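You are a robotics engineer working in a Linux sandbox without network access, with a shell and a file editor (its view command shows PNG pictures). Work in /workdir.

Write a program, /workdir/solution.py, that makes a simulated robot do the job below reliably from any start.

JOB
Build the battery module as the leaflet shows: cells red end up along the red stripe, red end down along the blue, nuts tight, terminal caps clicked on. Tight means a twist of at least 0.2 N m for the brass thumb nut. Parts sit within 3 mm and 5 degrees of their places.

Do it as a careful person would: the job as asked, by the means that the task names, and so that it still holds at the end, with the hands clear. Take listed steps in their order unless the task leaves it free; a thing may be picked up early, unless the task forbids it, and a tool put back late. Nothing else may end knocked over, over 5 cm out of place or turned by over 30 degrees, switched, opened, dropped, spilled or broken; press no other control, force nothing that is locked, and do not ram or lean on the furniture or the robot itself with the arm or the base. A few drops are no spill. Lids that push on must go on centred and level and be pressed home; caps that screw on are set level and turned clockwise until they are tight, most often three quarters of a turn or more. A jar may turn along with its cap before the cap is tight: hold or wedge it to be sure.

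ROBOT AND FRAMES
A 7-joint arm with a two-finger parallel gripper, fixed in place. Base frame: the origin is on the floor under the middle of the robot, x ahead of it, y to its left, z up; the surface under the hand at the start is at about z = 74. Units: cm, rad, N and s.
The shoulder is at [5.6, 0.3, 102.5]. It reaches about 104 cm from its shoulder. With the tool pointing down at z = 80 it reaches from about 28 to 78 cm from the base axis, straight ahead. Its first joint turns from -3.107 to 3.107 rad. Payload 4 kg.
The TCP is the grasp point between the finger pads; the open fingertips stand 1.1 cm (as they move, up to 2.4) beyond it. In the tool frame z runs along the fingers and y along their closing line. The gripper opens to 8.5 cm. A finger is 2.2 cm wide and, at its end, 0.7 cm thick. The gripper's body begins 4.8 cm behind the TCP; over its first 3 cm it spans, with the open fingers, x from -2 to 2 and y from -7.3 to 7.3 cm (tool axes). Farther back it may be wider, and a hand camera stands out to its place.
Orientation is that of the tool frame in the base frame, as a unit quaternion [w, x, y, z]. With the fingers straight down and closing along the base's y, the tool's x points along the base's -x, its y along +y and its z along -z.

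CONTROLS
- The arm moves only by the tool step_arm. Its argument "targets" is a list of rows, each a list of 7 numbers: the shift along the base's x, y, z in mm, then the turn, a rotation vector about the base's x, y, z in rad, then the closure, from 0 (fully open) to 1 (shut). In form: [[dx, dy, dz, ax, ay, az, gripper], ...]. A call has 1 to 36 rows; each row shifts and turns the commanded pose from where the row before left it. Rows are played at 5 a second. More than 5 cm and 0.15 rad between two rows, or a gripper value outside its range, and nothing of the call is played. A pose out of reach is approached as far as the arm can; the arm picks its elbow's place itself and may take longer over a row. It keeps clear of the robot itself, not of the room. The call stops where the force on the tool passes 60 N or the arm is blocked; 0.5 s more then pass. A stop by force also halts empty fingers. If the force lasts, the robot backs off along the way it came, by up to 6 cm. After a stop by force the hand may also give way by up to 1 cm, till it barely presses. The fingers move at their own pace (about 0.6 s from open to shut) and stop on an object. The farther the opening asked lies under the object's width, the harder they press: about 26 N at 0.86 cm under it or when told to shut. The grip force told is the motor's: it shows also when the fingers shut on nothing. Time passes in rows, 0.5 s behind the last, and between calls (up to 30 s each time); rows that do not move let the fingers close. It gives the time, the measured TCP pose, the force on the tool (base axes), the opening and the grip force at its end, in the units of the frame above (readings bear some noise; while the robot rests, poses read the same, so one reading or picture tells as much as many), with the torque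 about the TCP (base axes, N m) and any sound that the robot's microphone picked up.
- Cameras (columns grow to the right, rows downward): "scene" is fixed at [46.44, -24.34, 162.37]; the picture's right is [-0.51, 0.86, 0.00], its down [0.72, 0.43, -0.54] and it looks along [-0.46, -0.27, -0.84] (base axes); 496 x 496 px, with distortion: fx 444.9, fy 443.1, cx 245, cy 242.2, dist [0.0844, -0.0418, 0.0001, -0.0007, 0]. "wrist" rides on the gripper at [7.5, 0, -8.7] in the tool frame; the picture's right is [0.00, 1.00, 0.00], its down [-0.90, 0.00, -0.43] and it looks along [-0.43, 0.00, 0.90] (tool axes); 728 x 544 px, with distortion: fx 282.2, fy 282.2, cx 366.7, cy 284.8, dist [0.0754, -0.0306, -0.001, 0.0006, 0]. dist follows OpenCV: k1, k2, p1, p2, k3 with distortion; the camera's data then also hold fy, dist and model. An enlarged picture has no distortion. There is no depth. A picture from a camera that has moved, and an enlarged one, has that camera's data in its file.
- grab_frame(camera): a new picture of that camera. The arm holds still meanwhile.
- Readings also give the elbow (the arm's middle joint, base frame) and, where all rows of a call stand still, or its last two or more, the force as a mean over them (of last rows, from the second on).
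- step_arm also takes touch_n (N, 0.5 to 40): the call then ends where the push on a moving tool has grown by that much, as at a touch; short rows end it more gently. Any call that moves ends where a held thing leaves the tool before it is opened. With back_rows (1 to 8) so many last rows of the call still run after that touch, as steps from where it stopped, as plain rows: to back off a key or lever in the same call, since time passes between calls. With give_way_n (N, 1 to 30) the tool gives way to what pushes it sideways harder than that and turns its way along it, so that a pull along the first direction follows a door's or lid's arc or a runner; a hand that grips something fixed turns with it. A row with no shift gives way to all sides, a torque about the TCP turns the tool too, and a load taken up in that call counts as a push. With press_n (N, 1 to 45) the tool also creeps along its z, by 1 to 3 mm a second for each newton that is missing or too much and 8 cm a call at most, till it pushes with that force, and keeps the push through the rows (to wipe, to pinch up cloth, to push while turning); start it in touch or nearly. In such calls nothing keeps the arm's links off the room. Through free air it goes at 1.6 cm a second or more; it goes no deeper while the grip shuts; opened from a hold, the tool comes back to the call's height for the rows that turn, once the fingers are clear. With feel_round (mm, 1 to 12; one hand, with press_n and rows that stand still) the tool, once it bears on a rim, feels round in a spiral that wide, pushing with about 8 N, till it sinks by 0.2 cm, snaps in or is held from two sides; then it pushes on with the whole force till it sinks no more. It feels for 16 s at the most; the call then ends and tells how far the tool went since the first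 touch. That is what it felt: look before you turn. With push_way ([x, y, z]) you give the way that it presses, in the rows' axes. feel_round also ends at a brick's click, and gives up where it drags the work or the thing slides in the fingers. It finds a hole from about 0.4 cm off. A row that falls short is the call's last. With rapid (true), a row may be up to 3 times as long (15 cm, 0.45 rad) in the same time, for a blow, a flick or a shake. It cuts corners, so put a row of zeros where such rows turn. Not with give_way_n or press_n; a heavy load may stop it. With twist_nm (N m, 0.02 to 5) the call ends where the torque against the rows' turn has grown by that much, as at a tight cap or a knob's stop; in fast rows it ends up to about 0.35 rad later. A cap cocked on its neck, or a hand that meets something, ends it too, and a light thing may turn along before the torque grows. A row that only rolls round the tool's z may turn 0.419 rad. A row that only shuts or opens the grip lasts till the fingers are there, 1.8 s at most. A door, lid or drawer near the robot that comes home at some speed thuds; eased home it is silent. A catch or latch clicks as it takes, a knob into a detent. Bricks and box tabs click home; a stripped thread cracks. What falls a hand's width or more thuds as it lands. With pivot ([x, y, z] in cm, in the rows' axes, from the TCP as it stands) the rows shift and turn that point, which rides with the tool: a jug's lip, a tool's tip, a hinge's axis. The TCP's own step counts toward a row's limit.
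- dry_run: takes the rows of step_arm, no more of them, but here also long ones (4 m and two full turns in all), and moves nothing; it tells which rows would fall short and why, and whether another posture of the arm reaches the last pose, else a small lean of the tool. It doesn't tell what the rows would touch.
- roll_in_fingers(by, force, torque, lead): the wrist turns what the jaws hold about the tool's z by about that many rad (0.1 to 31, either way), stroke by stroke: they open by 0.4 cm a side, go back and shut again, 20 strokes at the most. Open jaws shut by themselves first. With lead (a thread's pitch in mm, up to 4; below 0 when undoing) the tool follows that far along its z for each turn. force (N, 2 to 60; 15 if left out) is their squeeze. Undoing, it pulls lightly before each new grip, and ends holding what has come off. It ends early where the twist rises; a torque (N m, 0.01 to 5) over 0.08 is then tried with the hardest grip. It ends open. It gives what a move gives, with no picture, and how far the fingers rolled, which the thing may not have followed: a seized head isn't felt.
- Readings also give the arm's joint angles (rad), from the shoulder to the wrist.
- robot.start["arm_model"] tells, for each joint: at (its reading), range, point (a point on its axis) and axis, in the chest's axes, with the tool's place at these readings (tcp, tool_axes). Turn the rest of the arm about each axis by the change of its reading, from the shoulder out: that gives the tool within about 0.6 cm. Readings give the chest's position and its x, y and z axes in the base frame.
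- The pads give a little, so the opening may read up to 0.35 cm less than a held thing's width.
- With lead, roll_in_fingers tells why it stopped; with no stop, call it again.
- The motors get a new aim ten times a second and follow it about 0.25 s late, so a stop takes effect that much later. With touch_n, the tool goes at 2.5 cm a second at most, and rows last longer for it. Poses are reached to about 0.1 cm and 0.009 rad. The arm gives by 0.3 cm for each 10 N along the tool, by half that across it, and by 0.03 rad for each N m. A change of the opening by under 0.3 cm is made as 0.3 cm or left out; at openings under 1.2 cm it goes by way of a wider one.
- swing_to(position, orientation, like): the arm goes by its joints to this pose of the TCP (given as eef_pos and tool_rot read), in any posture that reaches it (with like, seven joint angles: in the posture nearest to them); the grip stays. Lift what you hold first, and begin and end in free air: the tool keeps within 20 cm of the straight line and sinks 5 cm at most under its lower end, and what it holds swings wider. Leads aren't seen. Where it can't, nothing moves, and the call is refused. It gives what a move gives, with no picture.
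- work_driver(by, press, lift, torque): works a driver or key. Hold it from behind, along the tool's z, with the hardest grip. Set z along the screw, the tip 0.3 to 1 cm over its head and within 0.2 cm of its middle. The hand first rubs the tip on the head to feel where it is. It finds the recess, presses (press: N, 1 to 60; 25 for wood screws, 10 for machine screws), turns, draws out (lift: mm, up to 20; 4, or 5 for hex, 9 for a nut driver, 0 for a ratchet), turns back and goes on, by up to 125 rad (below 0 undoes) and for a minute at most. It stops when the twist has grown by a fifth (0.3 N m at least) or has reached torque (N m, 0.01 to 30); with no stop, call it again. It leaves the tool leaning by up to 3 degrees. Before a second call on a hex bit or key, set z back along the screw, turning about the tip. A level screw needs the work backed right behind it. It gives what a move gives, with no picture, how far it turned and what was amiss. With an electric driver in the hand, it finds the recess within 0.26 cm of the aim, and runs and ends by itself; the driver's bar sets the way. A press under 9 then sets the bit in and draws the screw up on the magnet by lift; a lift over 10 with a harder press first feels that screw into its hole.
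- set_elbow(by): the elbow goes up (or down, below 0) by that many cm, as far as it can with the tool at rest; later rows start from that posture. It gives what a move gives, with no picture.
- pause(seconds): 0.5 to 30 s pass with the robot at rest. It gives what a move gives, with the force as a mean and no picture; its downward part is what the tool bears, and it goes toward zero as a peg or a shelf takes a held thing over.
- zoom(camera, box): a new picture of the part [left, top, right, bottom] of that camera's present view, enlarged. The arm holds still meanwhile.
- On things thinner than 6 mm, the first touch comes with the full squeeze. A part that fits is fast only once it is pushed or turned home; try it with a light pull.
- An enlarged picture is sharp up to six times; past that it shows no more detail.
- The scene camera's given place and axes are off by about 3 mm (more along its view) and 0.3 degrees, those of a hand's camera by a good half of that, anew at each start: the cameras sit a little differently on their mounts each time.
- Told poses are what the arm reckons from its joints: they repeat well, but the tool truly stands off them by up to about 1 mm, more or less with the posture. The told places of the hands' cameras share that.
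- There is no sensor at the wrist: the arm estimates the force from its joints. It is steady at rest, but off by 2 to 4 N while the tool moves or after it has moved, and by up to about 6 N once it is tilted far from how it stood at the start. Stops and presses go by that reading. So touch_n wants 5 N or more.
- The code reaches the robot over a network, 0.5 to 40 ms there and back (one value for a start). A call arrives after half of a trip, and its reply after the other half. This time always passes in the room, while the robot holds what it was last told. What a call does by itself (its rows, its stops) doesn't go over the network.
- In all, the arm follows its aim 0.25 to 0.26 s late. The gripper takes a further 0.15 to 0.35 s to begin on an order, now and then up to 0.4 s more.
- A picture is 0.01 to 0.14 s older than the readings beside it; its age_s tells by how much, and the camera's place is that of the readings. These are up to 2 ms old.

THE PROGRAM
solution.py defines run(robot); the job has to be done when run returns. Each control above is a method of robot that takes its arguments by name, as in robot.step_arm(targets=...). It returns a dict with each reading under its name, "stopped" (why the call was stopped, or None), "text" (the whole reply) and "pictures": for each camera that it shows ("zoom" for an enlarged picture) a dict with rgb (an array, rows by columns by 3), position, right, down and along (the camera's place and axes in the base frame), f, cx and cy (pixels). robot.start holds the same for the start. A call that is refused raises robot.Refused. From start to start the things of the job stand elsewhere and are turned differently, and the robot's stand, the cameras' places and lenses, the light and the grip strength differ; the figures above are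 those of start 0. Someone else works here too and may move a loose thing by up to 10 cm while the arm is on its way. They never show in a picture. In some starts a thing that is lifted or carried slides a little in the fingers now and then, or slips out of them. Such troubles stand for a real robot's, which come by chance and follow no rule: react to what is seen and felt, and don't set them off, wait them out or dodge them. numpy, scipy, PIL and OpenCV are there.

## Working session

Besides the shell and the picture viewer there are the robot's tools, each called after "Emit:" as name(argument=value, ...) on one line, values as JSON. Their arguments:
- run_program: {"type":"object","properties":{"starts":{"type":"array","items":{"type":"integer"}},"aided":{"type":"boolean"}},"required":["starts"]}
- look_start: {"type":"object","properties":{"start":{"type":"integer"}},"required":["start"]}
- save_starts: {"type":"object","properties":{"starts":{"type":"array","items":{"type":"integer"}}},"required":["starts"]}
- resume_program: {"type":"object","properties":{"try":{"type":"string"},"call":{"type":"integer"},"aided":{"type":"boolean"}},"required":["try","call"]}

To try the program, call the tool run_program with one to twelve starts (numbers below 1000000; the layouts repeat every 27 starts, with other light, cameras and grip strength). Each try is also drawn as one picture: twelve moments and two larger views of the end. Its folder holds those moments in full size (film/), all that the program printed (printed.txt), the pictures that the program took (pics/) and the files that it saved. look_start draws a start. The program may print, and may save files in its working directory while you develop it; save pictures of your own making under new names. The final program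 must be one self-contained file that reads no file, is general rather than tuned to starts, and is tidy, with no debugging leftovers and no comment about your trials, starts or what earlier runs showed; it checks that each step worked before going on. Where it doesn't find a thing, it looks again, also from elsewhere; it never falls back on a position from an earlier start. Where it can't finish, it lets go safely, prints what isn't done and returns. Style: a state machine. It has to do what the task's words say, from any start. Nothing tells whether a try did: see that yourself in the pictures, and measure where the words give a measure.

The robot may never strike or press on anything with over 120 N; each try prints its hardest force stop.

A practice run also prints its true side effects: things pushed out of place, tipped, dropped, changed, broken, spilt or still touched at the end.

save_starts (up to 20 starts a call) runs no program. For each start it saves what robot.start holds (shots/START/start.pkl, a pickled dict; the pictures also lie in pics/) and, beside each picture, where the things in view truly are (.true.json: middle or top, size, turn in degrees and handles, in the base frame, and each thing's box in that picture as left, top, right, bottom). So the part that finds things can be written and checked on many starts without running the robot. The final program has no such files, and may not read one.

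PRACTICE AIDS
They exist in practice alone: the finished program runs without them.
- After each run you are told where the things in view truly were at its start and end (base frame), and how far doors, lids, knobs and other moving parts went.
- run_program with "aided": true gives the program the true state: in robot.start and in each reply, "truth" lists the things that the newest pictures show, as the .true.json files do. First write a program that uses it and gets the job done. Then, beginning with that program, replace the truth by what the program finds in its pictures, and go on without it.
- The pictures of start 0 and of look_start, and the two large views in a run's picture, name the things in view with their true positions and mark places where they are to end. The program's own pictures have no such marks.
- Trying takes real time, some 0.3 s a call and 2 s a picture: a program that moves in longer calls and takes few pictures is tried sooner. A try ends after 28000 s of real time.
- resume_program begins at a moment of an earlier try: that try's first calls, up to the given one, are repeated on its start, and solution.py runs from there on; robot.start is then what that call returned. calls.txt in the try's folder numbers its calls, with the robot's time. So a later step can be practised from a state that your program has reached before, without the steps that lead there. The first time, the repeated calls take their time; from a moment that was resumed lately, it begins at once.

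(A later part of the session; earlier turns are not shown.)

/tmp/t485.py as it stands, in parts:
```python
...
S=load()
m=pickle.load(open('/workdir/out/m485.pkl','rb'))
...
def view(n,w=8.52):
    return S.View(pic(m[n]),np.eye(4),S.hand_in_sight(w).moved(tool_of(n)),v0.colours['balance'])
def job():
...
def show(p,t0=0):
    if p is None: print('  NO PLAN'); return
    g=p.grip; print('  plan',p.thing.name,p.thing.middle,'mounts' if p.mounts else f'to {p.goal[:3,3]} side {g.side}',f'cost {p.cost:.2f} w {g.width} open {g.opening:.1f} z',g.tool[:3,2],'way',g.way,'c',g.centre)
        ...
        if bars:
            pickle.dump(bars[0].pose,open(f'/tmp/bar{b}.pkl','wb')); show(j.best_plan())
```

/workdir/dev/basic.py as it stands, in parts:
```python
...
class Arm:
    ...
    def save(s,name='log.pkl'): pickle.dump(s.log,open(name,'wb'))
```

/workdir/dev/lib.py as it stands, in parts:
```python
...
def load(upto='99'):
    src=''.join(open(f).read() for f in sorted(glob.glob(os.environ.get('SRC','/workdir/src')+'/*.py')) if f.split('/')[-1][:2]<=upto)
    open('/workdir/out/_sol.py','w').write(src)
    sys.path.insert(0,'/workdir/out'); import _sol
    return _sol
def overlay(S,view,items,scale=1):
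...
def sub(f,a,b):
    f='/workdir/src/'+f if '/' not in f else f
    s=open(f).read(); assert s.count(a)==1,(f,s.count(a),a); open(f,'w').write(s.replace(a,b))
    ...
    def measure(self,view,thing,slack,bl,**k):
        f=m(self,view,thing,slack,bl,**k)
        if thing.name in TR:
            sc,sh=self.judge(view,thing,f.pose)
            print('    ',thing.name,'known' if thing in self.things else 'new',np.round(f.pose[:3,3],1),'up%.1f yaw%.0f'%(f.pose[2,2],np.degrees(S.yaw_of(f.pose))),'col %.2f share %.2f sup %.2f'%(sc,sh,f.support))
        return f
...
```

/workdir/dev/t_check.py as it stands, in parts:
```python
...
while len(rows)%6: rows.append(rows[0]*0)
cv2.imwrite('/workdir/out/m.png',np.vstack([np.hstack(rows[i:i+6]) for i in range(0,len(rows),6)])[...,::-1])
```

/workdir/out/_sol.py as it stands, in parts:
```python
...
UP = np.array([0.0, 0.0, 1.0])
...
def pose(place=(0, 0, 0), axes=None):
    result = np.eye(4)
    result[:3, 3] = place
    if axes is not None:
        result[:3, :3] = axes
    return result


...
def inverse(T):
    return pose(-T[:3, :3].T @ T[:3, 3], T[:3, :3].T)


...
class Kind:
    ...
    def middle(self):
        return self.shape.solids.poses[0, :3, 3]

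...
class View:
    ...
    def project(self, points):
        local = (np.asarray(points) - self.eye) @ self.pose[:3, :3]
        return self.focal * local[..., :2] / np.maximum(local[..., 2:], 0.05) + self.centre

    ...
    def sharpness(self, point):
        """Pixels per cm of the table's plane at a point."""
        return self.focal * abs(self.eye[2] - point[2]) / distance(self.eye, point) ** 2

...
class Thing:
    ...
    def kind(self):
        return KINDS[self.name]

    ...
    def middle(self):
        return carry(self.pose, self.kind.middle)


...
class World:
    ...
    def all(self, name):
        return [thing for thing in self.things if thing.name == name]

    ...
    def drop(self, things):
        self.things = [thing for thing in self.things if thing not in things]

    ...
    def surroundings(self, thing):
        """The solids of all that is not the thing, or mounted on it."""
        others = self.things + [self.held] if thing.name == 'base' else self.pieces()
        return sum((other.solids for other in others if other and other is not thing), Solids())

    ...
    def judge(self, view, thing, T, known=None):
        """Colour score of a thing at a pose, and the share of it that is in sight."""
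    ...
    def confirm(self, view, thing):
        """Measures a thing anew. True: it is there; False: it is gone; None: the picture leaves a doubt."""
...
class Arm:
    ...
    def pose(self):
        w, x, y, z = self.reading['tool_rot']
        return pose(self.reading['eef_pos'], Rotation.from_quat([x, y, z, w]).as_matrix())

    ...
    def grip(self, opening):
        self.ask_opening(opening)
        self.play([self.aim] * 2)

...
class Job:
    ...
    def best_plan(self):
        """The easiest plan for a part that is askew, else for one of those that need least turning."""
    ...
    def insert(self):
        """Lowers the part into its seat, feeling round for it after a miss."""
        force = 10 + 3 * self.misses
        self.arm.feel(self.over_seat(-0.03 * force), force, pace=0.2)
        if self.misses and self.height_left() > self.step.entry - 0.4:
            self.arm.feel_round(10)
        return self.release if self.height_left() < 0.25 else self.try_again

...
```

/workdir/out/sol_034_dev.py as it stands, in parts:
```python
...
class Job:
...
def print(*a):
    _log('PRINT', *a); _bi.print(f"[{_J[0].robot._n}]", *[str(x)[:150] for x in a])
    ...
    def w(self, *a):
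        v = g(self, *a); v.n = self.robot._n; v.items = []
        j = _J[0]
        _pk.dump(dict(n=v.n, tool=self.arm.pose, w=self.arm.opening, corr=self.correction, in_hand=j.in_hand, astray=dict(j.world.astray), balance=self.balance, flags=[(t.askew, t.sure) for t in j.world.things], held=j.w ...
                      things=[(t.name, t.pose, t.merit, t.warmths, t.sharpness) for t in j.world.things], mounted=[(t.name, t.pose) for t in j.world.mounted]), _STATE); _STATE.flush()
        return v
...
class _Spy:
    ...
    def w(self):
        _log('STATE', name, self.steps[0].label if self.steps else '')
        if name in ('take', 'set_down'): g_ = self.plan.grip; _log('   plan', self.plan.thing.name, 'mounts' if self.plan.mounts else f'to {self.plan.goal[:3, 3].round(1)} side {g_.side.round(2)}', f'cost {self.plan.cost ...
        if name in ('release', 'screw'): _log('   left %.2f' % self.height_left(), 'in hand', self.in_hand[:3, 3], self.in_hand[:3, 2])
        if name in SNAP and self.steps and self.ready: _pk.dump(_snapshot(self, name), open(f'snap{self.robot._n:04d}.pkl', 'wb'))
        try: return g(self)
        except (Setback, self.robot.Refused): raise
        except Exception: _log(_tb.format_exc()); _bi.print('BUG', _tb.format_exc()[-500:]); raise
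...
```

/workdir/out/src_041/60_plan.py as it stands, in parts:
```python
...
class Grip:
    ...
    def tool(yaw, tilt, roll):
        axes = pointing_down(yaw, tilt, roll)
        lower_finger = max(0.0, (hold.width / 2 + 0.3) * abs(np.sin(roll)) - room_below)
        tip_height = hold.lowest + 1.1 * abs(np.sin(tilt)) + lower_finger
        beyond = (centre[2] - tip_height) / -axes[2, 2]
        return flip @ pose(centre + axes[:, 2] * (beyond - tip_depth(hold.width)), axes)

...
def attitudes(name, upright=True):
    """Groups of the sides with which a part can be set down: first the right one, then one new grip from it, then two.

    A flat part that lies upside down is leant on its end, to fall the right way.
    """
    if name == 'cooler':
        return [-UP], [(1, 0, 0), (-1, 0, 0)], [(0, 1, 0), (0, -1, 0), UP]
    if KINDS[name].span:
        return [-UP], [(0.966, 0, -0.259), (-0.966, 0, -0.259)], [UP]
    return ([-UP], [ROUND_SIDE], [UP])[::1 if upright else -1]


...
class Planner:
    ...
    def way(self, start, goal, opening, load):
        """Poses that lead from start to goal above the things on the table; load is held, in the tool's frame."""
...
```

```bash
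cd /workdir && python - <<'E'
import sys; sys.path.insert(0,'dev')
from lib import sub
f='src/60_plan.py'
sub(f,"""        return [-UP], [(0.966, 0, -0.259), (-0.966, 0, -0.259)], [UP]
""","""        return [-UP], [(0.966, 0, -0.259), (-0.966, 0, -0.259), (0, 0.64, -0.768), (0, -0.64, -0.768)], [UP]
""")
sub(f,"    A flat part that lies upside down is leant on its end, to fall the right way.","    A flat part that cannot be laid flat at once is leant on its end or on its edge, to fall the right way.")
E
cat > /tmp/t2.py <<'E'
import sys; sys.path.insert(0,'/tmp')
from t485 import *
j=job(); w=j.world
if sys.argv[1]=='plan':
  for b in (334,344,369,500,525,549,568,575,594,624,635):
    t=S.Thing('bar',pickle.load(open(f'/tmp/bar{b}.pkl','rb')),askew=True,merit=2.1); w.drop(w.all('bar')); w.things.append(t); t0=time.time(); p=j.best_plan(); print(b,t.pose[:3,2],'%.0fs'%(time.time()-t0),end=''); show(p)
    if p: print('      release z',(p.goal@S.inverse(p.grip.in_hand))[:3,2],'x',(p.goal@S.inverse(p.grip.in_hand))[:3,0],'pick x',p.grip.tool[:3,0])
else:
  ims=[]
  for b,n in ((334,339),(344,346),(369,371),(500,505),(525,527),(538,540),(549,551),(568,570),(575,577),(594,596),(624,626),(635,637)):
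    t=S.Thing('bar',pickle.load(open(f'/tmp/bar{b}.pkl','rb')),askew=True,merit=2.1,sharpness=40.); w.drop(w.all('bar')); w.things.append(t); v=view(n)
    sc=w.judge(v,t,t.pose); fit=w.measure(v,t,.35,w.surroundings(t),either_way=False); 
    im=overlay(S,v,[('',t.kind.shape,t.pose)]); c=v.project(t.middle[None])[0].astype(int); c=np.clip(c,(130,70),(598,474)); im=cv2.resize(np.vstack([x[c[1]-50:c[1]+50,c[0]-110:c[0]+110] for x in (v.rgb.astype(np.uint8),im)]),None,fx=2,fy=2); cv2.putText(im,str(n),(3,16),0,.6,(255,255,0),2); ims.append(im)
    print(n,'score',np.round(sc,2),'fit sup %.2f share %.2f w %.0f'%(fit.support,fit.share,fit.weight),'fitted',np.round(w.judge(v,t,fit.pose),2),'sharp %.1f'%(v.sharpness(t.middle)*fit.share),w.confirm(v,t))
  Image.fromarray(np.vstack([np.hstack(ims[i:i+4]) for i in range(0,12,4)])).save('out/m.png')
E
grep -n "def convincing" -A8 src/*.py; grep -n "def plain" -A4 src/*.py; python /tmp/t2.py conf > /tmp/c.txt 2>&1 & sleep 3; python /tmp/t2.py plan; wait; cat /tmp/c.txt
```

```text
src/40_world.py:26:def convincing(colour, fit):
src/40_world.py-27-    return colour > (0.45 if fit.plain else 0.65) and fit.support > 0.3 and colour + fit.support > 1.28
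src/40_world.py-28-
src/40_world.py-29-
src/40_world.py-30-def levelled(kind, T):
src/40_world.py-31-    """The pose turned about the part's middle until it lies flat on its nearest side."""
src/40_world.py-32-    down = -T[2, :3]
src/40_world.py-33-    sides = kind.shape.faces if kind.span else [UP, -UP, unit(down * (1, 1, 0))]
src/40_world.py-34-    levelling = turn(shortest_turn(T[:3, :3] @ max(sides, key=down.dot), -UP))
src/30_vision.py:294:    def plain(self):
src/30_vision.py-295-        """Whether the edges alone leave no doubt."""
src/30_vision.py-296-        return self.support > 0.7 and self.weight > 100
src/30_vision.py-297-
src/30_vision.py-298-
334 [-0.75  0.64 -0.19] 2s  plan bar [ 47.28 -21.37  74.82] to [ 49.92 -18.76  74.81] side [-0.    0.99  0.14] cost 7.00 w 1.2 open 2.6 z [-0.  0. -1.] way [0. 0. 1.] c [2.6  0.   0.95]
      release z [-0.04  0.03 -1.  ] x [ 0.8  -0.6  -0.05] pick x [ 0.76 -0.65  0.  ]
344 [-0.72  0.62 -0.3 ] 1s  plan bar [ 47.6  -21.25  74.93] to [ 49.73 -17.41  76.5 ] side [0. 0. 1.] cost 15.62 w 1.2 open 2.6 z [-0.43  0.37 -0.82] way [ 0.43 -0.37  0.82] c [2.6 0.  0.9]
      release z [-0.56 -0.24 -0.79] x [-0.73 -0.31  0.61] pick x [ 0.62 -0.53 -0.57]
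369 [-0.75  0.65 -0.16] 2s  plan bar [ 47.46 -21.34  74.83] to [ 49.92 -18.76  74.81] side [0.   0.99 0.14] cost 6.98 w 1.2 open 2.6 z [ 0.  0. -1.] way [0. 0. 1.] c [2.6  0.   0.95]
      release z [-0.01  0.01 -1.  ] x [ 0.8  -0.61 -0.02] pick x [ 0.76 -0.65  0.  ]
500 [-0.74  0.63 -0.25] 1s  plan bar [ 47.47 -21.22  74.86] to [ 53.43 -15.31  76.5 ] side [0. 0. 1.] cost 16.33 w 1.2 open 2.6 z [-0.44  0.37 -0.82] way [ 0.44 -0.37  0.82] c [2.6  0.   0.95]
      release z [ 0.3  -0.58 -0.76] x [ 0.35 -0.67  0.65] pick x [ 0.62 -0.53 -0.57]
525 [-0.88  0.33 -0.35] 2s  plan bar [ 44.67 -20.01  74.93] to [ 50.11 -18.75  74.96] side [-0.02  0.96  0.29] cost 7.71 w 1.2 open 2.6 z [-0.29  0.11 -0.95] way [0. 0. 1.] c [2.6  0.   1.05]
      release z [-0.34  0.14 -0.93] x [ 0.86 -0.35 -0.37] pick x [ 0.89 -0.33 -0.31]
549 [-0.88  0.33 -0.35] 1s  plan bar [ 44.65 -20.04  74.91] to [ 50.11 -18.75  74.96] side [-0.02  0.96  0.29] cost 7.70 w 1.2 open 2.6 z [-0.29  0.11 -0.95] way [0. 0. 1.] c [2.6  0.   1.05]
      release z [-0.34  0.14 -0.93] x [ 0.86 -0.35 -0.37] pick x [ 0.89 -0.33 -0.31]
568 [ 0.94 -0.35 -0.01] 1s  plan bar [ 49.92 -18.94  74.79] to [ 53.31 -14.87  74.5 ] side [ 0.    0.64 -0.77] cost 10.76 w 1.2 open 2.6 z [ 0. -0. -1.] way [0. 0. 1.] c [2.6 0.  1. ]
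      release z [ 0.41  0.66 -0.63] x [0.34 0.53 0.78] pick x [ 0.94 -0.35  0.  ]
575 [-0.94  0.35  0.03] 1s  plan bar [ 50.08 -18.51  74.89] to [ 50.6  -18.35  74.5 ] side [ 0.    0.64 -0.77] cost 10.59 w 1.2 open 2.6 z [-0. -0. -1.] way [0. 0. 1.] c [2.6 0.  1. ]
      release z [-0.6  -0.45 -0.66] x [ 0.52  0.41 -0.75] pick x [ 0.94 -0.35  0.  ]
594 [-0.86  0.36 -0.36] 1s  plan bar [ 50.17 -18.93  74.92] to [ 53.43 -15.32  76.5 ] side [0. 0. 1.] cost 15.85 w 1.2 open 1.9 z [-0.53  0.22 -0.82] way [ 0.53 -0.22  0.82] c [2.6 0.  0.9]
      release z [ 0.26 -0.49 -0.83] x [ 0.39 -0.74  0.55] pick x [ 0.76 -0.32 -0.57]
624 [-0.85  0.37 -0.36] 1s  plan bar [ 50.03 -18.83  74.92] to [ 50.11 -18.75  74.96] side [-0.02  0.96  0.29] cost 7.72 w 1.2 open 2.6 z [-0.28  0.12 -0.95] way [0. 0. 1.] c [2.6  0.   1.05]
      release z [-0.35  0.14 -0.92] x [ 0.86 -0.35 -0.38] pick x [ 0.87 -0.38 -0.31]
635 [-0.86  0.37 -0.35] 1s  plan bar [ 50.05 -18.62  74.94] to [ 50.11 -18.75  74.96] side [-0.02  0.96  0.29] cost 7.70 w 1.2 open 2.6 z [-0.28  0.12 -0.95] way [0. 0. 1.] c [2.6  0.   1.05]
      release z [-0.34  0.13 -0.93] x [ 0.86 -0.35 -0.37] pick x [ 0.87 -0.38 -0.31]
339 score [0.67 1.  ] fit sup 0.66 share 1.00 w 117 fitted [0.3 1. ] sharp 9.3 None
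346 score [0.67 1.  ] fit sup 0.66 share 1.00 w 117 fitted [0.25 1.  ] sharp 10.2 None
371 score [0.26 1.  ] fit sup 0.60 share 1.00 w 128 fitted [0.26 1.  ] sharp 12.0 False
505 score [0.66 1.  ] fit sup 0.64 share 1.00 w 117 fitted [0.2 1. ] sharp 9.4 None
527 score [0.39 1.  ] fit sup 0.52 share 1.00 w 117 fitted [0.18 1.  ] sharp 10.2 False
540 score [0.49 1.  ] fit sup 0.61 share 1.00 w 117 fitted [0.28 1.  ] sharp 10.2 False
551 score [0.55 1.  ] fit sup 0.70 share 1.00 w 141 fitted [0.82 1.  ] sharp 13.3 None
570 score [0.28 1.  ] fit sup 0.39 share 1.00 w 202 fitted [0.23 1.  ] sharp 9.8 False
577 score [0.87 1.  ] fit sup 0.80 share 1.00 w 294 fitted [0.65 1.  ] sharp 13.4 True
596 score [0. 0.] fit sup 0.61 share 1.00 w 117 fitted [0.19 1.  ] sharp 10.2 None
626 score [0. 0.] fit sup 0.64 share 1.00 w 117 fitted [0.28 1.  ] sharp 10.2 None
637 score [0.51 1.  ] fit sup 0.63 share 1.00 w 117 fitted [0.51 1.  ] sharp 10.3 None
```

View /workdir/out/m.png

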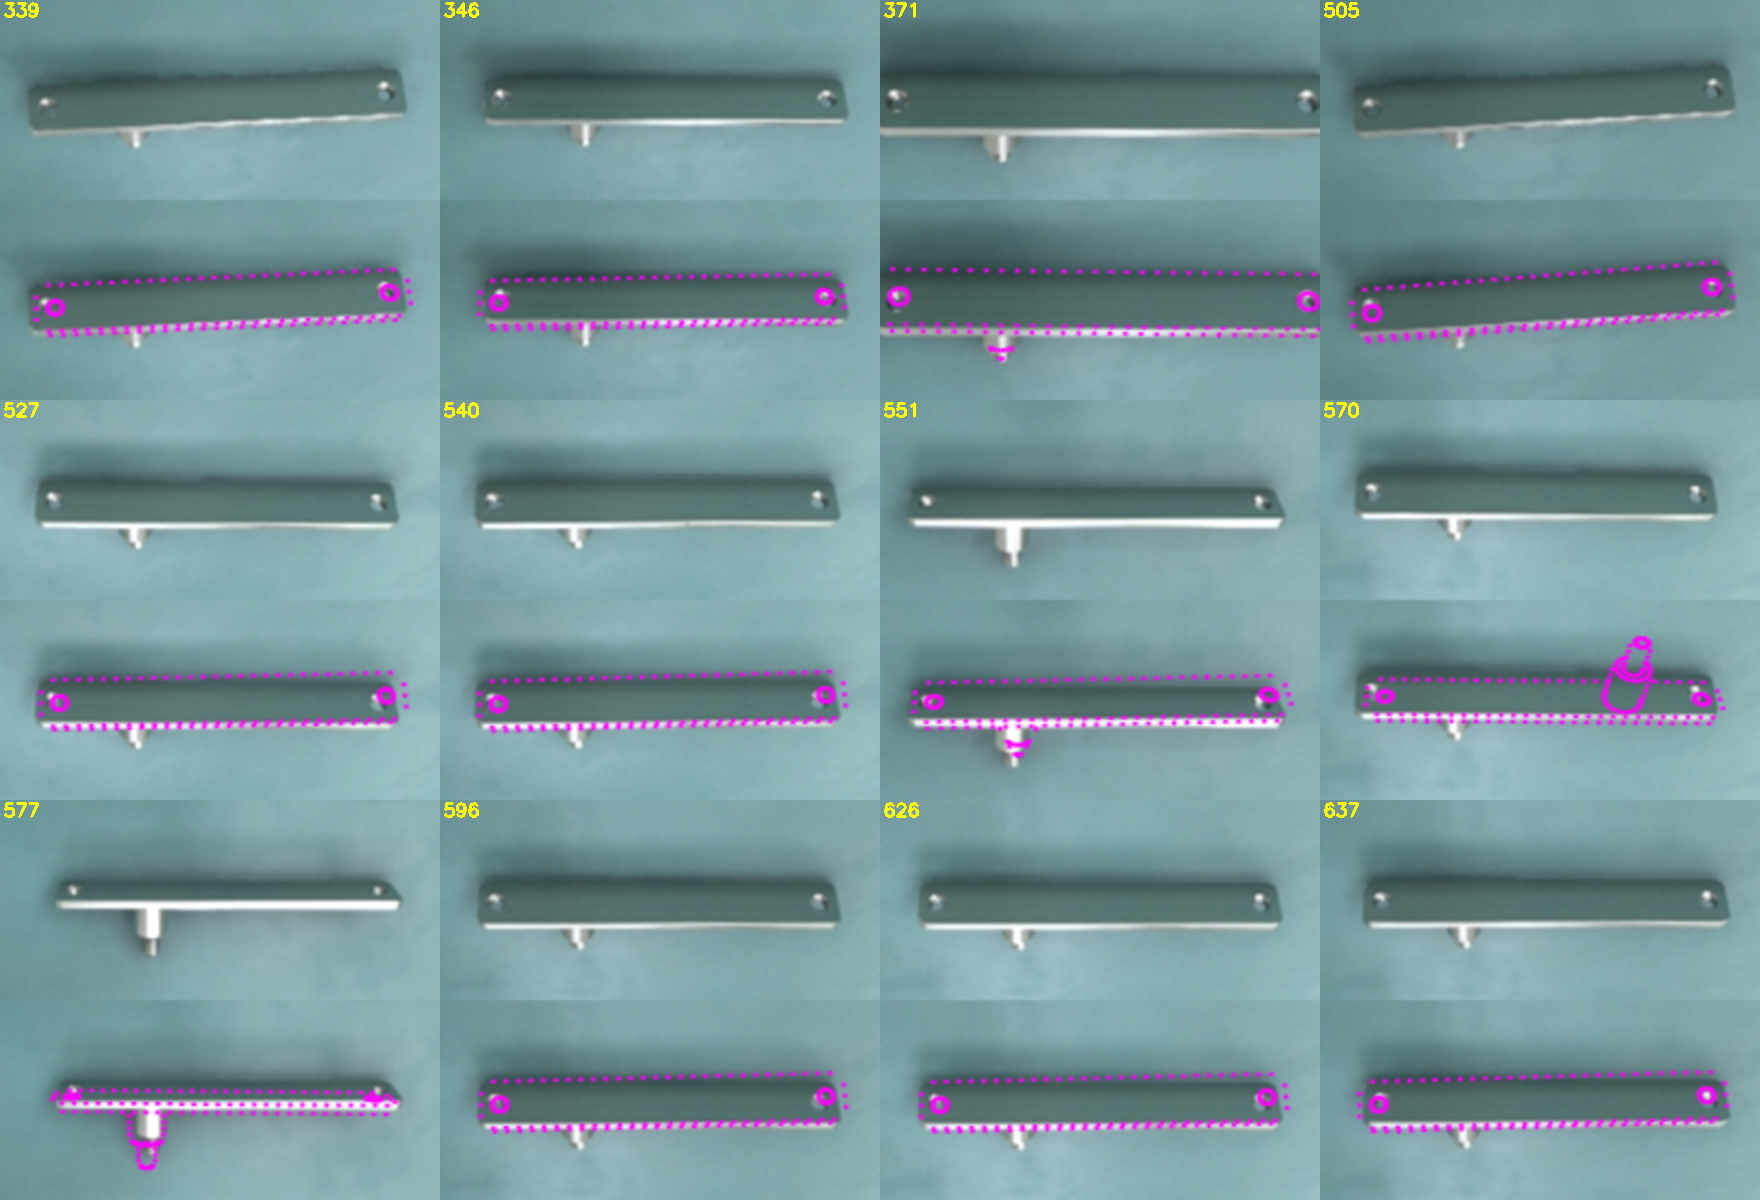

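```bash
cd /workdir && md5sum solution.py out/final_042.py && wc -l solution.py && END=1 python dev/t_check.py runs/042_start4{78,79,80,81,82,83,84,86,87,88,89}; ls out/m.png
```

```text
72a495643174e52639dcfe69e06656e0  solution.py
72a495643174e52639dcfe69e06656e0  out/final_042.py
2910 solution.py
out/m.png
```

```bash
cd /workdir && cat src/60_plan.py
```

```text
# ---------------------------------------------------------------- grips

@dataclass(frozen=True)
class Hold:
    """How an upright part is taken."""
    centre: tuple           # the point of the part that comes between the pads
    lowest: float           # how far down the fingertips may go, from the part's underside
    width: float
    is_round: bool
    lift: float = 3.5       # how far it has to rise straight up


HOLDS = {
    'base': Hold((0, 0, 2.6), 1.5, 6.2, False, 0.5),
    'cooler': Hold((0, 0, 1.6), 0.6, 1.6, False),
    'cell': Hold((0, 0, 5.8), 4.95, 1.8, True, 7.2),
    'frame': Hold((0, 0, 2.2), 1.25, 1.7, True),
    'bar': Hold((2.6, 0, 1.1), 0.5, 1.2, True),
    'clamp': Hold((0, 0, 0.45), 0.1, 5.4, False),
    'nut': Hold((0, 0, 0.9), 0.25, 2.6, True),
    'red cap': Hold((0, 0, 0.9), 0.25, 1.5, True),
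    'black cap': Hold((0, 0, 0.9), 0.25, 1.5, True),
}


@dataclass(frozen=True)
class Handle:
    """Two opposite sides of a part that the pads can take, however it lies."""
    low: tuple              # corners of the area of contact, drawn midway between the two sides
    high: tuple
    width: float
    across: tuple = ()      # the closing direction; without one, any at right angles to the part's z
    floor: float = -99.0    # height on the part that the fingertips have to stay above
    fall: float = 0.0       # how far they may stand beyond the side on which the part is to be set down

    def points(self, pitch):
        counts = np.maximum(np.ceil(np.subtract(self.high, self.low) / pitch), 1)
        return self.low + lattice(*((np.arange(n) + 0.5) / n for n in counts)) * np.subtract(self.high, self.low)

    def closings(self, down):
        """The closing directions that are about level when gravity points this way."""
        angles = np.arctan2(down[1], down[0]) + YAWS
        round_about = np.c_[np.cos(angles), np.sin(angles), 0 * angles]
        ways = np.outer((1, -1), self.across) if self.across else round_about
        return ways[np.abs(ways @ down) < 0.65]


HANDLES = {
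    'cooler': (Handle((-4.8, 0, 0.1), (4.8, 0, 2.5), 1.6, (0, 1, 0)),
               Handle((-4.8, -0.6, 1.3), (4.8, 0.6, 1.3), 2.6, (0, 0, 1))),
    'cell': (Handle((0, 0, 0), (0, 0, CELL_LENGTH), 1.8),
             Handle((-0.3, -0.3, 3.25), (0.3, 0.3, 3.25), CELL_LENGTH, (0, 0, 1))),
    'frame': (Handle((0, 0, 1.1), (0, 0, 3.1), 1.7, floor=1.0), Handle((-8, 0, 0), (8, 0, 0.9), 6.0, (0, 1, 0))),
    'bar': (Handle((2.6, 0, 0.4), (2.6, 0, 1.5), 1.2, floor=0.35),
            Handle((-5, 0, 0), (5, 0, 0.3), 1.55, (0, 1, 0), fall=0.4)),
    'clamp': (Handle((-8, 0, 0), (8, 0, 0.8), 5.4, (0, 1, 0)),),
    'nut': (Handle((0, 0, 0.5), (0, 0, 1.3), 2.6, fall=0.3),
            Handle((-0.6, -0.6, 0.7), (0.6, 0.6, 0.7), 1.4, (0, 0, 1))),
    **dict.fromkeys(('red cap', 'black cap'), (Handle((0, 0, 0), (0, 0, 1.35), 1.5, fall=0.4),
                                               Handle((-0.4, -0.4, 0.75), (0.4, 0.4, 0.75), 1.5, (0, 0, 1), fall=0.2))),
}
YAWS = np.arange(24) * np.pi / 12
TILTS = np.radians([0, 18, -18, 35, -35, 45, -45, 55, -55])
ROUND_SIDE = None
WRIST_SKIN = (palm_solids() + wrist_solids()).skin(1.6)
WRIST_CORNERS = np.vstack((palm_solids() + wrist_solids()).hulls())


@dataclass
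class Grip:
    tool: np.ndarray        # where the tool goes to take the part
    in_hand: np.ndarray     # the part's pose in the tool's frame once it is held
    centre: np.ndarray      # the point between the pads, in the part's frame
    side: np.ndarray        # the part's direction that is to point down when it is let go
    width: float
    lift: float
    cost: float
    spare: float = 0.0      # how much wider than that the part is before the fingers turn it straight
    opening: float = 0.0
    way: np.ndarray = field(default_factory=UP.copy)    # the hand comes from this direction and leaves in it


@functools.lru_cache(maxsize=None)
def hand_skin(opening):
    return finger_solids(opening).skin(0.45), np.vstack([knuckle_solids(opening).skin(1.1), WRIST_SKIN])


def upright_grips(thing, tilts=(0, 0.1, -0.1, 0.2, -0.2, 0.33, -0.33, 0.47, 0.6)):
    """Grips from above on a standing part, leaning more or less."""
    hold = HOLDS[thing.name]
    flip = RED_END_DOWN if thing.name == 'cell' and thing.pose[2, 2] < 0 else UPRIGHT
    centre, room_below = np.array(hold.centre, float), max(0.0, thing.pose[2, 3] - TABLE)

    def tool(yaw, tilt, roll):
        axes = pointing_down(yaw, tilt, roll)
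        lower_finger = max(0.0, (hold.width / 2 + 0.3) * abs(np.sin(roll)) - room_below)
        tip_height = hold.lowest + 1.1 * abs(np.sin(tilt)) + lower_finger
        beyond = (centre[2] - tip_height) / -axes[2, 2]
        return flip @ pose(centre + axes[:, 2] * (beyond - tip_depth(hold.width)), axes)

    rolls = [0] if hold.is_round else [roll for roll in np.arange(-3, 4) / 10 if abs(roll) * hold.width < 0.7]
    return [Grip(thing.pose @ tool(yaw, tilt, roll), inverse(tool(yaw, tilt, 0)), carry(flip, centre), -flip[:3, 2],
                 hold.width, hold.lift, 4 * abs(tilt) + 0.3 * (tilt < 0) + 12 * abs(roll))
            for tilt in tilts for roll in rolls for yaw in (YAWS if hold.is_round else (0, np.pi))]


def attitudes(name, upright=True):
    """Groups of the sides with which a part can be set down: first the right one, then one new grip from it, then two.

    A flat part that cannot be laid flat at once is leant on its end or on its edge, to fall the right way.
    """
    if name == 'cooler':
        return [-UP], [(1, 0, 0), (-1, 0, 0)], [(0, 1, 0), (0, -1, 0), UP]
    if KINDS[name].span:
        return [-UP], [(0.966, 0, -0.259), (-0.966, 0, -0.259), (0, 0.64, -0.768), (0, -0.64, -0.768)], [UP]
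    return ([-UP], [ROUND_SIDE], [UP])[::1 if upright else -1]


def facing(sides, direction):
    """Of these sides of a part, the one that lies nearest to a direction."""
    return max((unit(direction * (1, 1, 0) if side is ROUND_SIDE else side) for side in sides), key=direction.dot)


def fingertip_places(handle, axes, floors):
    """Places for the fingertips on a handle, drawn back behind each floor (a normal and a distance along it)."""
    tips = handle.points(1.4)
    offsets = lattice((-0.6, 0, 0.6), 0, (0.4, 1.0)) if len(tips) < 3 else [UP]
    tips = (tips[:, None] + offsets @ axes.T).reshape(-1, 3)
    for normal, limit in floors * 6:
        corner = np.abs(normal @ axes[:, :2]) @ (1.1, handle.width / 2 + 0.5)
        back = normal - (normal @ axes[:, 1]) * axes[:, 1]
        tips -= np.outer(np.maximum(tips @ normal + corner + 0.16 - limit, 0), back / max(back @ back, 0.1))
    return tips


def pinches(thing, sides):
    """Grips on a part in any attitude with which it can be set down on one of these sides."""
    shape, down, grips = thing.kind.shape, -thing.pose[2, :3], []
    for handle in HANDLES[thing.name]:
        contact = handle.points(0.1)
        for y, tilt in itertools.product(handle.closings(down), TILTS):
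            z = turn(y * tilt) @ unit(down - (down @ y) * y)
            axes, side = np.column_stack([np.cross(y, z), y, z]), facing(sides, z)
            if side @ z < 0.55 or abs(side @ y) > 0.3:
                continue
            underside = (shape.skin @ side).max()
            floors = [(side, underside + handle.fall), (-UP, -handle.floor), (down, (shape.skin @ down).max())]
            leaning = 1.5 * (angle_between(z, down) ** 2 + angle_between(z, side) ** 2) + 5 * abs(y @ down)
            for tip in fingertip_places(handle, axes, floors):
                tool = pose(tip - z * tip_depth(handle.width), axes)
                beside, _, ahead = ((contact - tip) @ axes).T
                inside = np.minimum(1.1 - np.abs(beside), np.minimum(-ahead, 2.5 + ahead))
                touched = contact[inside > 0]
                if len(touched) < 4 or (carry(tool, WRIST_CORNERS) @ side).max() > underside - 0.4:
                    continue
                fall = max(0.0, tip @ side + 1.1 * abs(side @ axes[:, 0]) - underside)
                looseness = 0.5 / min(np.ptp(touched, axis=0).max(), 2.0) + 0.3 / inside.max()
                lever = distance(touched.mean(0), thing.kind.middle)
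                grips.append(Grip(thing.pose @ tool, inverse(tool), touched.mean(0), side, handle.width,
                                  max(HOLDS[thing.name].lift, 5.0), leaning + looseness + 2 * fall + 0.12 * lever))
    return grips


def last_resorts(thing):
    """Grips that set a part down as it lies. Those on a round part may be skew: the fingers then turn it straight."""
    grips = pinches(thing, [-levelled(thing.kind, thing.pose)[2, :3]])
    for grip, angle in itertools.product(grips, [0.0] if thing.kind.span else (0.0, 0.35, -0.35, 0.7, -0.7)):
        pivot = pose(carry(thing.pose, grip.centre))
        tool = pivot @ at(yaw=angle) @ inverse(pivot) @ grip.tool
        beside, across, _ = carry(inverse(tool), thing.skin).T
        spare = np.ptp(across[np.abs(beside) < 1.3]) - grip.width if angle else 0.0
        yield replace(grip, tool=tool, spare=max(spare, 0.0), cost=grip.cost + 3 * abs(angle))


# ---------------------------------------------------------------- plans

RAKE_OPENING = 6.0
RAKE_GAP = 0.5              # between the fingers and the plate as they come down behind it


@dataclass
class Plan:
    thing: Thing
    grip: Grip
    goal: np.ndarray        # where the part is to go: in the base's frame if it is mounted
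    mounts: bool
    cost: float


def supposing(thing, T, test):
    """The outcome of a test with the thing imagined set down at another pose."""
    present = thing.pose, thing.askew
    thing.pose, thing.askew = T, False
    try:
        return test()
    finally:
        thing.pose, thing.askew = present


def hand_room(tool, opening, solids, own=Solids()):
    """Least gap between the hand and the table or the solids. Only the fingers may come close to its own load."""
    fingers, upper = (carry(tool, points) for points in hand_skin(round(opening, 1)))
    if fingers[:, 2].min() < TABLE + 0.05 or own.gap(fingers, 0.5).min() < -0.05:
        return -1.0
    return min(solids.gap(fingers, 2.0).min(), (solids + own).gap(upper, 2.4).min() - 0.4,
               upper[:, 2].min() - TABLE - 0.2)


def crowding(room):
    return np.inf if room < 0.08 else 0.5 / (room + 0.15)


def way_out(thing, grip, others):
    """Cost and direction of the better way to an askew part and back: from above, or along the fingers."""
    options = []
    for way, penalty in ((UP, 0.0), (-grip.tool[:3, 2], 0.3)):
        shifts = np.outer((0.8, 1.6, 3.0, 5.0), way)
        room = min(hand_room(shifted(grip.tool, shift), grip.opening, others, thing.solids) for shift in shifts)
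        clash = max(0.0, -others.gap(thing.skin + shifts[:, None]).min())
        options.append((crowding(room) + 6 * clash + penalty, way))
    return min(options, key=lambda option: option[0])


class Planner:
    def __init__(self, world, arm):
        self.world, self.arm = world, arm
        self.shunned = []           # tool poses at which the present step has gone wrong
        self.visited = []           # places from which the camera has looked closely in this step
        self.track = Solids()       # the room that is kept free for sliding the base

    def overhang(self, tool):
        return self.world.ground.overhang(carry(tool, WRIST_CORNERS))

    def effort(self, tool, rise):
        """Cost of coming down to a tool pose from so far above."""
        failures = sum(distance(T[:2, 3], tool[:2, 3]) < 1.5 and lean_between(T, tool) < 0.15 for T in self.shunned)
        return max(strain(tool), strain(shifted(tool, UP * rise))) + 0.7 * failures + self.overhang(tool)

    # ---- taking and mounting

    def usable(self, thing, grips):
        """The grips that the arm can take without touching anything else, with their costs; the likeliest first."""
        others = self.world.solids(but=[thing])
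        for grip in grips:
            grip.cost += self.effort(grip.tool, grip.lift)
        for grip in sorted((grip for grip in grips if np.isfinite(grip.cost)), key=lambda grip: grip.cost):
            options = []
            for play, penalty in ((1.4, 0.0), (0.7, 0.5)):
                opening = grip.width + grip.spare + play
                tool = shifted(grip.tool, grip.tool[:3, 2] * min(0.0, tip_depth(grip.width) - tip_depth(opening)))
                options.append((crowding(hand_room(tool, opening, others, thing.solids)) + penalty, opening))
                if options[0][0] < 0.8:
                    break
            cost, grip.opening = min(options)
            if thing.askew and np.isfinite(cost):
                detour, grip.way = way_out(thing, grip, others)
                cost += detour
            if np.isfinite(cost):
                hidden = others.crossed(carry(thing.pose, thing.kind.shape.edges[::6, :3]), carry(grip.tool, CAMERA))
                yield grip, grip.cost + cost + 2.0 * hidden.mean() ** 2

    def ease(self, thing, grips):
        """Cost of the likeliest of these grips; infinite if none can be taken."""
        return next((cost for _, cost in self.usable(thing, grips)), np.inf)

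    def mount(self, thing, step, base):
        """The best grip and seat for mounting a part that stands the right way up, or None."""
        others = self.world.solids(but=[thing])
        costs, best = {}, None
        for grip, cost in self.usable(thing, upright_grips(thing)):
            if best and grip.cost + 0.4 > best.cost:
                break
            cost += 0.1 * lean_between(grip.tool, self.arm.pose)
            for seat in step.seats(thing):
                tool = base.pose @ seat @ inverse(grip.in_hand)
                key = np.round(tool, 2).tobytes()
                if key not in costs:
                    costs[key] = (self.effort(tool, SAFE_HEIGHT - 0.7 - step.place[2])
                                  + step.preference(inverse(base.pose) @ tool))
                    if np.isfinite(costs[key]):
                        costs[key] += crowding(hand_room(tool, grip.width + 0.5, others))
                total = cost + costs[key]
                if np.isfinite(total) and (best is None or total < best.cost):
                    best = Plan(thing, grip, seat, True, total)
        return best

    # ---- setting down

    def free_spots(self, thing, others):
        """Places on the bare table, well within reach, with room round them; the best first."""
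        ground = self.world.ground
        spots, room = ground.bare_spots(thing.solids)
        if not len(spots):
            return
        room = np.minimum(room, others.gap(spots + 0.2 * UP, 14.0))
        merit = (np.minimum(room, thing.kind.radius + 10) + 0.3 * np.minimum(ground.margin(spots), 18)
                 - 0.1 * np.linalg.norm(spots - thing.middle, axis=1))
        reach = np.linalg.norm(spots[:, :2] - SHOULDER[:2], axis=1)
        merit[(room < min(thing.kind.radius, 4.0) + 2.5) | (reach < 36) | (reach > 64)] = -np.inf
        while np.isfinite(merit.max()):
            spot = spots[np.argmax(merit)]
            merit[np.linalg.norm(spots - spot, axis=1) < 5] = -np.inf
            yield spot

    def placings(self, thing, grip):
        """Poses in which a part that is held with this grip can be let go on the table, with their costs."""
        others, skin = self.world.solids(but=[thing]) + self.track, thing.kind.shape.skin
        level = turn(shortest_turn(grip.in_hand[:3, :3] @ grip.side, UP)) @ grip.in_hand[:3, :3]
        tips = carry(inverse(grip.in_hand), hand_skin(round(grip.width, 1))[0])
        height = max((skin @ grip.side).max(), (tips @ grip.side).max() + 0.1)
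        for spot in itertools.islice(self.free_spots(thing, others), 14):
            options = []
            for yaw in bearing_of(spot) + YAWS:
                axes = pointing_down(yaw) @ level
                part = pose(spot + UP * height - axes @ skin.mean(0) * (1, 1, 0), axes)
                tool = part @ inverse(grip.in_hand)
                if self.overhang(tool) < 1:
                    options.append((self.effort(tool, 8) + 0.15 * lean_between(tool, grip.tool), tool, part))
            clear = ((part, effort) for effort, tool, part in sorted(options, key=lambda option: option[0])
                     if effort < 3 and others.gap(carry(part, skin)).min() > 1.5
                     and hand_room(tool, grip.width + 1.0, others) > 0.3)
            yield from itertools.islice(clear, 0, 12, 3)

    def relocate(self, thing, grips, follow_up=lambda: 0.0):
        """A plan that takes a part with one of these grips and sets it down elsewhere, or None.

        follow_up gives the cost of going on with the part from the place that it is imagined at.
        """
        options = [(grip, cost + 0.1 * lean_between(grip.tool, self.arm.pose))
                   for grip, cost in itertools.islice(self.usable(thing, grips), 12)]
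        for grip, cost in sorted(options, key=lambda option: option[1])[:3]:
            plans = (Plan(thing, grip, goal, False, cost + effort + 5 + supposing(thing, goal, follow_up))
                     for goal, effort in itertools.islice(self.placings(thing, grip), 16))
            plans = list(itertools.islice((plan for plan in plans if np.isfinite(plan.cost)), 5))
            if plans:
                return min(plans, key=lambda plan: plan.cost)
        return None

    def righting(self, thing, upright, follow_up=lambda: 0.0):
        """A plan that sets a part down the right way up, else as few grips away from that as it can, or None."""
        for sides in attitudes(thing.name, upright):
            plan = self.relocate(thing, pinches(thing, sides), follow_up)
            if plan:
                return plan

            def follow_up(better=sides):
                return self.ease(thing, pinches(thing, better))
        return self.relocate(thing, list(last_resorts(thing))) if thing.askew else None

    def setting_aside(self, held, grip, upright):
        """A plan that sets the held part down in the best attitude that its grip allows, or None."""
        along = grip.in_hand[2, :3]
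        for side in [facing(sides, along) for sides in attitudes(held.name, upright)] + [along]:
            if side @ along > 0.5:
                for goal, effort in self.placings(held, replace(grip, side=side)):
                    return Plan(held, replace(grip, side=side), goal, False, effort)
        return None

    # ---- bringing things within reach

    def raking(self, plate):
        """Tool poses that hook the fingertips behind a far plate and draw it within reach, or None."""
        away = unit(plate.pose[:3, 1] * (1, 1, 0)) * np.sign(plate.pose[:3, 1] @ outward(plate.middle))
        rack = self.world.one('rack')
        others, obstacles = self.world.solids(but=[plate]), self.world.solids(but=[plate, rack])
        draws = []
        for draw in np.arange(1.0, 12.0):
            nearer = shifted(plate.pose, -away * draw)
            falls_off = rack and plate.pose[2, 3] > TABLE + 0.6 and (rack.middle - nearer[:3, 3]) @ away > 6
            if falls_off or obstacles.gap(carry(nearer, border(17.6, 5.4, 0.6, 0.6)[0])).min() < 0.5:
                break
            ease = supposing(plate, nearer, lambda: self.ease(plate, upright_grips(plate)))
            draws.append((max(ease, 1.2), draw if np.isfinite(ease) else -draw))
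        for tilt in np.arange(0.3, 1.15, 0.05) if draws else ():
            axes = pointing_down(np.arctan2(away[1], away[0]), tilt)
            corner = plate.pose[:3, 3] + away * (2.7 + 0.65 * np.tan(tilt) + RAKE_GAP) + UP * 0.15
            hook = pose(corner - axes @ (-1.1, 0, tip_depth(RAKE_OPENING)), axes)
            if max(strain(hook), strain(shifted(hook, UP * 4))) < 0.6 and hand_room(hook, RAKE_OPENING, others) > 0.1:
                return hook, shifted(hook, -away * (abs(min(draws)[1]) + RAKE_GAP))
        return None

    def dragging(self, thing):
        """A tool pose that sets the shut fingertips on top of a part, and a shift toward free room; or None."""
        others, skin = self.world.solids(but=[thing]), thing.skin
        body, tops = skin[skin[:, 2] > skin[:, 2].min() + 0.25], skin[skin[:, 2] > skin[:, 2].max() - 0.15]
        central = skin[np.linalg.norm(skin[:, :2] - thing.middle[:2], axis=1) < 1.5]
        tops = [*tops[np.argsort(np.linalg.norm(tops - thing.middle, axis=1))][:24:4],
                np.append(thing.middle[:2], central[:, 2].max())]
        ways = []
        for way in circle(0, 0, 0, 3.5, 16):
            gaps = others.gap(body + np.outer((0, 0.15, 0.3, 0.6, 1), way)[:, None], 3.0)
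            if gaps.min() > min(gaps[0].min(), 0.0) - 0.15 and self.world.ground.margin(thing.middle + way)[0] > 4:
                ways.append((0.3 * max(0.0, reach_of(thing.middle + way) - 64) - gaps[-1].mean(), way))
        ways, options = sorted(ways, key=lambda way: way[0])[:4], []
        for top, yaw, tilt in itertools.product(tops, YAWS, (0.2, 0.5, 0.8, 1.0, -0.2, -0.5)):
            axes = pointing_down(yaw, tilt)
            tool = pose(top - axes @ (-1.1 * np.sign(tilt), 0, tip_depth(0)), axes)
            cost = self.effort(tool, 4) + abs(tilt) + 0.1 * distance(top, thing.middle)
            options += [(cost + penalty, tool, way) for penalty, way in ways if np.isfinite(cost)]
        for _, tool, way in sorted(options, key=lambda option: option[0]):
            shifts = (0.1 * way - 0.2 * UP, 0.5 * way, way, -2 * tool[:3, 2], -4.5 * tool[:3, 2])
            if all(hand_room(shifted(tool, shift), 0.0, others) > 0.05 for shift in shifts):
                return tool, way
        return None

    def site_ok(self, T):
        """Whether all steps can be done on a base that stands there."""
        posts = carry(T, [(POST_X, 0, 0), (-POST_X, 0, 0)])
        sockets = carry(T, [(x, y, 0) for x, y in SOCKETS])
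        if not all(27 < reach_of(post) < 69.6 for post in posts) or not all(27 < reach_of(s) < 68.4 for s in sockets):
            return False
        swept = np.vstack([circle(*post[:2], TABLE + 19.5, 10.7, 24) for post in posts])
        return all(leaflet.solids.gap(swept).min() > 1.0 for leaflet in self.world.all('leaflet'))

    def new_site(self, base):
        """Grip and goal for sliding the base to where it can be worked on, and the parts in its way; or None.

        It is too heavy to be lifted at arm's length.
        """
        world, away = self.world, outward(base.middle)
        stands = sum((thing.solids for thing in world.things if thing.name in ('tray', 'rack')), Solids())
        loose = [thing for thing in world.things if thing.name in HANDLES and stands.gap(thing.skin).min() > 0.5]
        fixed, rim = world.solids(but=[base] + loose), border(19.6, 10.0, (0.15, 1.2), 0.6)[0]
        moves = sorted(itertools.product(np.arange(-12, 30), np.arange(-30, 31), np.arange(-10, 11) * 0.15),
                       key=lambda move: np.hypot(move[0], move[1]) + 9 * abs(move[2]))
        goals = (shifted(base.pose @ at(yaw=spin), aside * np.cross(UP, away) - inward * away)
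                 for inward, aside, spin in moves)
        goals = (goal for goal in goals
                 if all(self.site_ok(shifted(goal, slack * outward(goal[:3, 3]))) for slack in (0.6, -0.6, 0.0))
                 and world.ground.margin(carry(goal, rim)).min() > 5 and fixed.gap(carry(goal, rim)).min() > 1.6)
        grips = [grip for grip, _ in self.usable(base, upright_grips(base, tilts=(0, 0.1, -0.1, 0.2, 0.3)))]
        options = []
        for rank, goal in enumerate(itertools.islice(goals, 600)):
            way = line(base.pose, goal, 1.0)
            grip = next((grip for grip in grips[:6]
                         if all(np.isfinite(strain(T @ inverse(grip.in_hand), STRETCH + 1)) for T in way)), None)
            if grip and fixed.gap(np.vstack([carry(T, rim) for T in way]), 1.0).min() > 0.5:
                plates = np.array(way) @ base.kind.shape.solids.poses[0]
                track = Solids(plates, [(9.8, 5.0, 0.6)] * len(way), [False] * len(way))
                track.halves[-1] += 1.0
                blockers = [thing for thing in loose if track.gap(thing.skin).min() < 0.5]
                options.append((len(blockers) + rank / 600, grip, goal, track, blockers))
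                if not blockers:
                    break
        return min(options, key=lambda option: option[0])[1:] if options else None

    # ---- moving and looking

    def vantage(self, points, but=(), axis=(0, 0, 0)):
        """The tool pose from which the camera sees these points best: otherwise than before, and along the axis."""
        middle, blockers, solids = points.mean(0), self.world.solids(but), self.world.solids()
        back = 7.0 + 1.2 * np.linalg.norm(points - middle, axis=1).max()
        options = []
        for yaw, tilt, more in itertools.product(bearing_of(middle) + YAWS[::2], (-0.2, 0.25, 0.6, 0.9), (0, 5, 12)):
            axes = pointing_down(yaw, tilt)
            tool = within_reach(pose(middle - axes @ (3, 0, back + more), axes))
            sight = middle - carry(tool, CAMERA)
            alike = sum(max(0.0, 1 - angle_between(sight, middle - eye)) for eye in self.visited
                        if distance(middle, eye) < 2 * np.linalg.norm(sight))
            options.append((self.effort(tool, 0) + 0.06 * np.linalg.norm(sight) + 1.5 * alike + 0.4 * abs(tilt - 0.4)
                            + 3 * max(0.0, angle_between(sight, axes @ (-0.3, 0, 1)) - 0.3)
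                            + 1.5 * np.var(points @ unit(sight)) / np.var(points, axis=0).sum()
                            + 0.1 * lean_between(tool, self.arm.pose) - 2 * min(abs(unit(sight) @ axis), 0.6)
                            + 3 * blockers.crossed(points, middle - sight).mean(), tool))
        for cost, tool in sorted(options, key=lambda option: option[0]):
            if np.isfinite(cost) and hand_room(tool, FULL_OPENING, solids) > 1.5:
                self.visited.append(carry(tool, CAMERA))
                return tool
        raise Setback('there is no place to look from')

    def way(self, start, goal, opening, load):
        """Poses that lead from start to goal above the things on the table; load is held, in the tool's frame."""
        others = self.world.solids(but=[self.world.held])
        points = np.vstack([*hand_skin(round(opening, 1)), load])[::2]

        def room(poses):
            return others.gap(np.vstack([carry(T, points) for T in poses]), 1.5).min()

        def raised(T, height, inward):
            T = shifted(T, UP * max(0.0, TABLE + height - carry(T, points)[:, 2].min()))
            return within_reach(shifted(T, -inward * outward(T[:3, 3])))

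        wanted = min(0.8, room([start]), room([goal])) - 0.1
        short = distance(start[:3, 3], goal[:3, 3]) < 6 and lean_between(start, goal) < 0.45
        detours = [(0, 0)] * int(short) + [(8.3, 0), (SAFE_HEIGHT, 0), (SAFE_HEIGHT, 8), (15, 8), (15, 16), (28, 20)]
        options = []
        for height, inward in detours:
            corners = [start, raised(start, height, 0), raised(start, height, inward),
                       raised(goal, height, inward), raised(goal, height, 0), goal]
            legs = [sweep(a, b) for a, b in zip(corners, corners[1:]) if np.abs(a - b).max() > 1e-3]
            poses = sum(legs, []) or [goal]
            options.append((room([T for a, b in zip([start] + poses, poses) for T in line(a, b, 1.5)]), poses))
            if options[-1][0] >= wanted:
                return poses
        return max(options, key=lambda option: option[0])[1]
```

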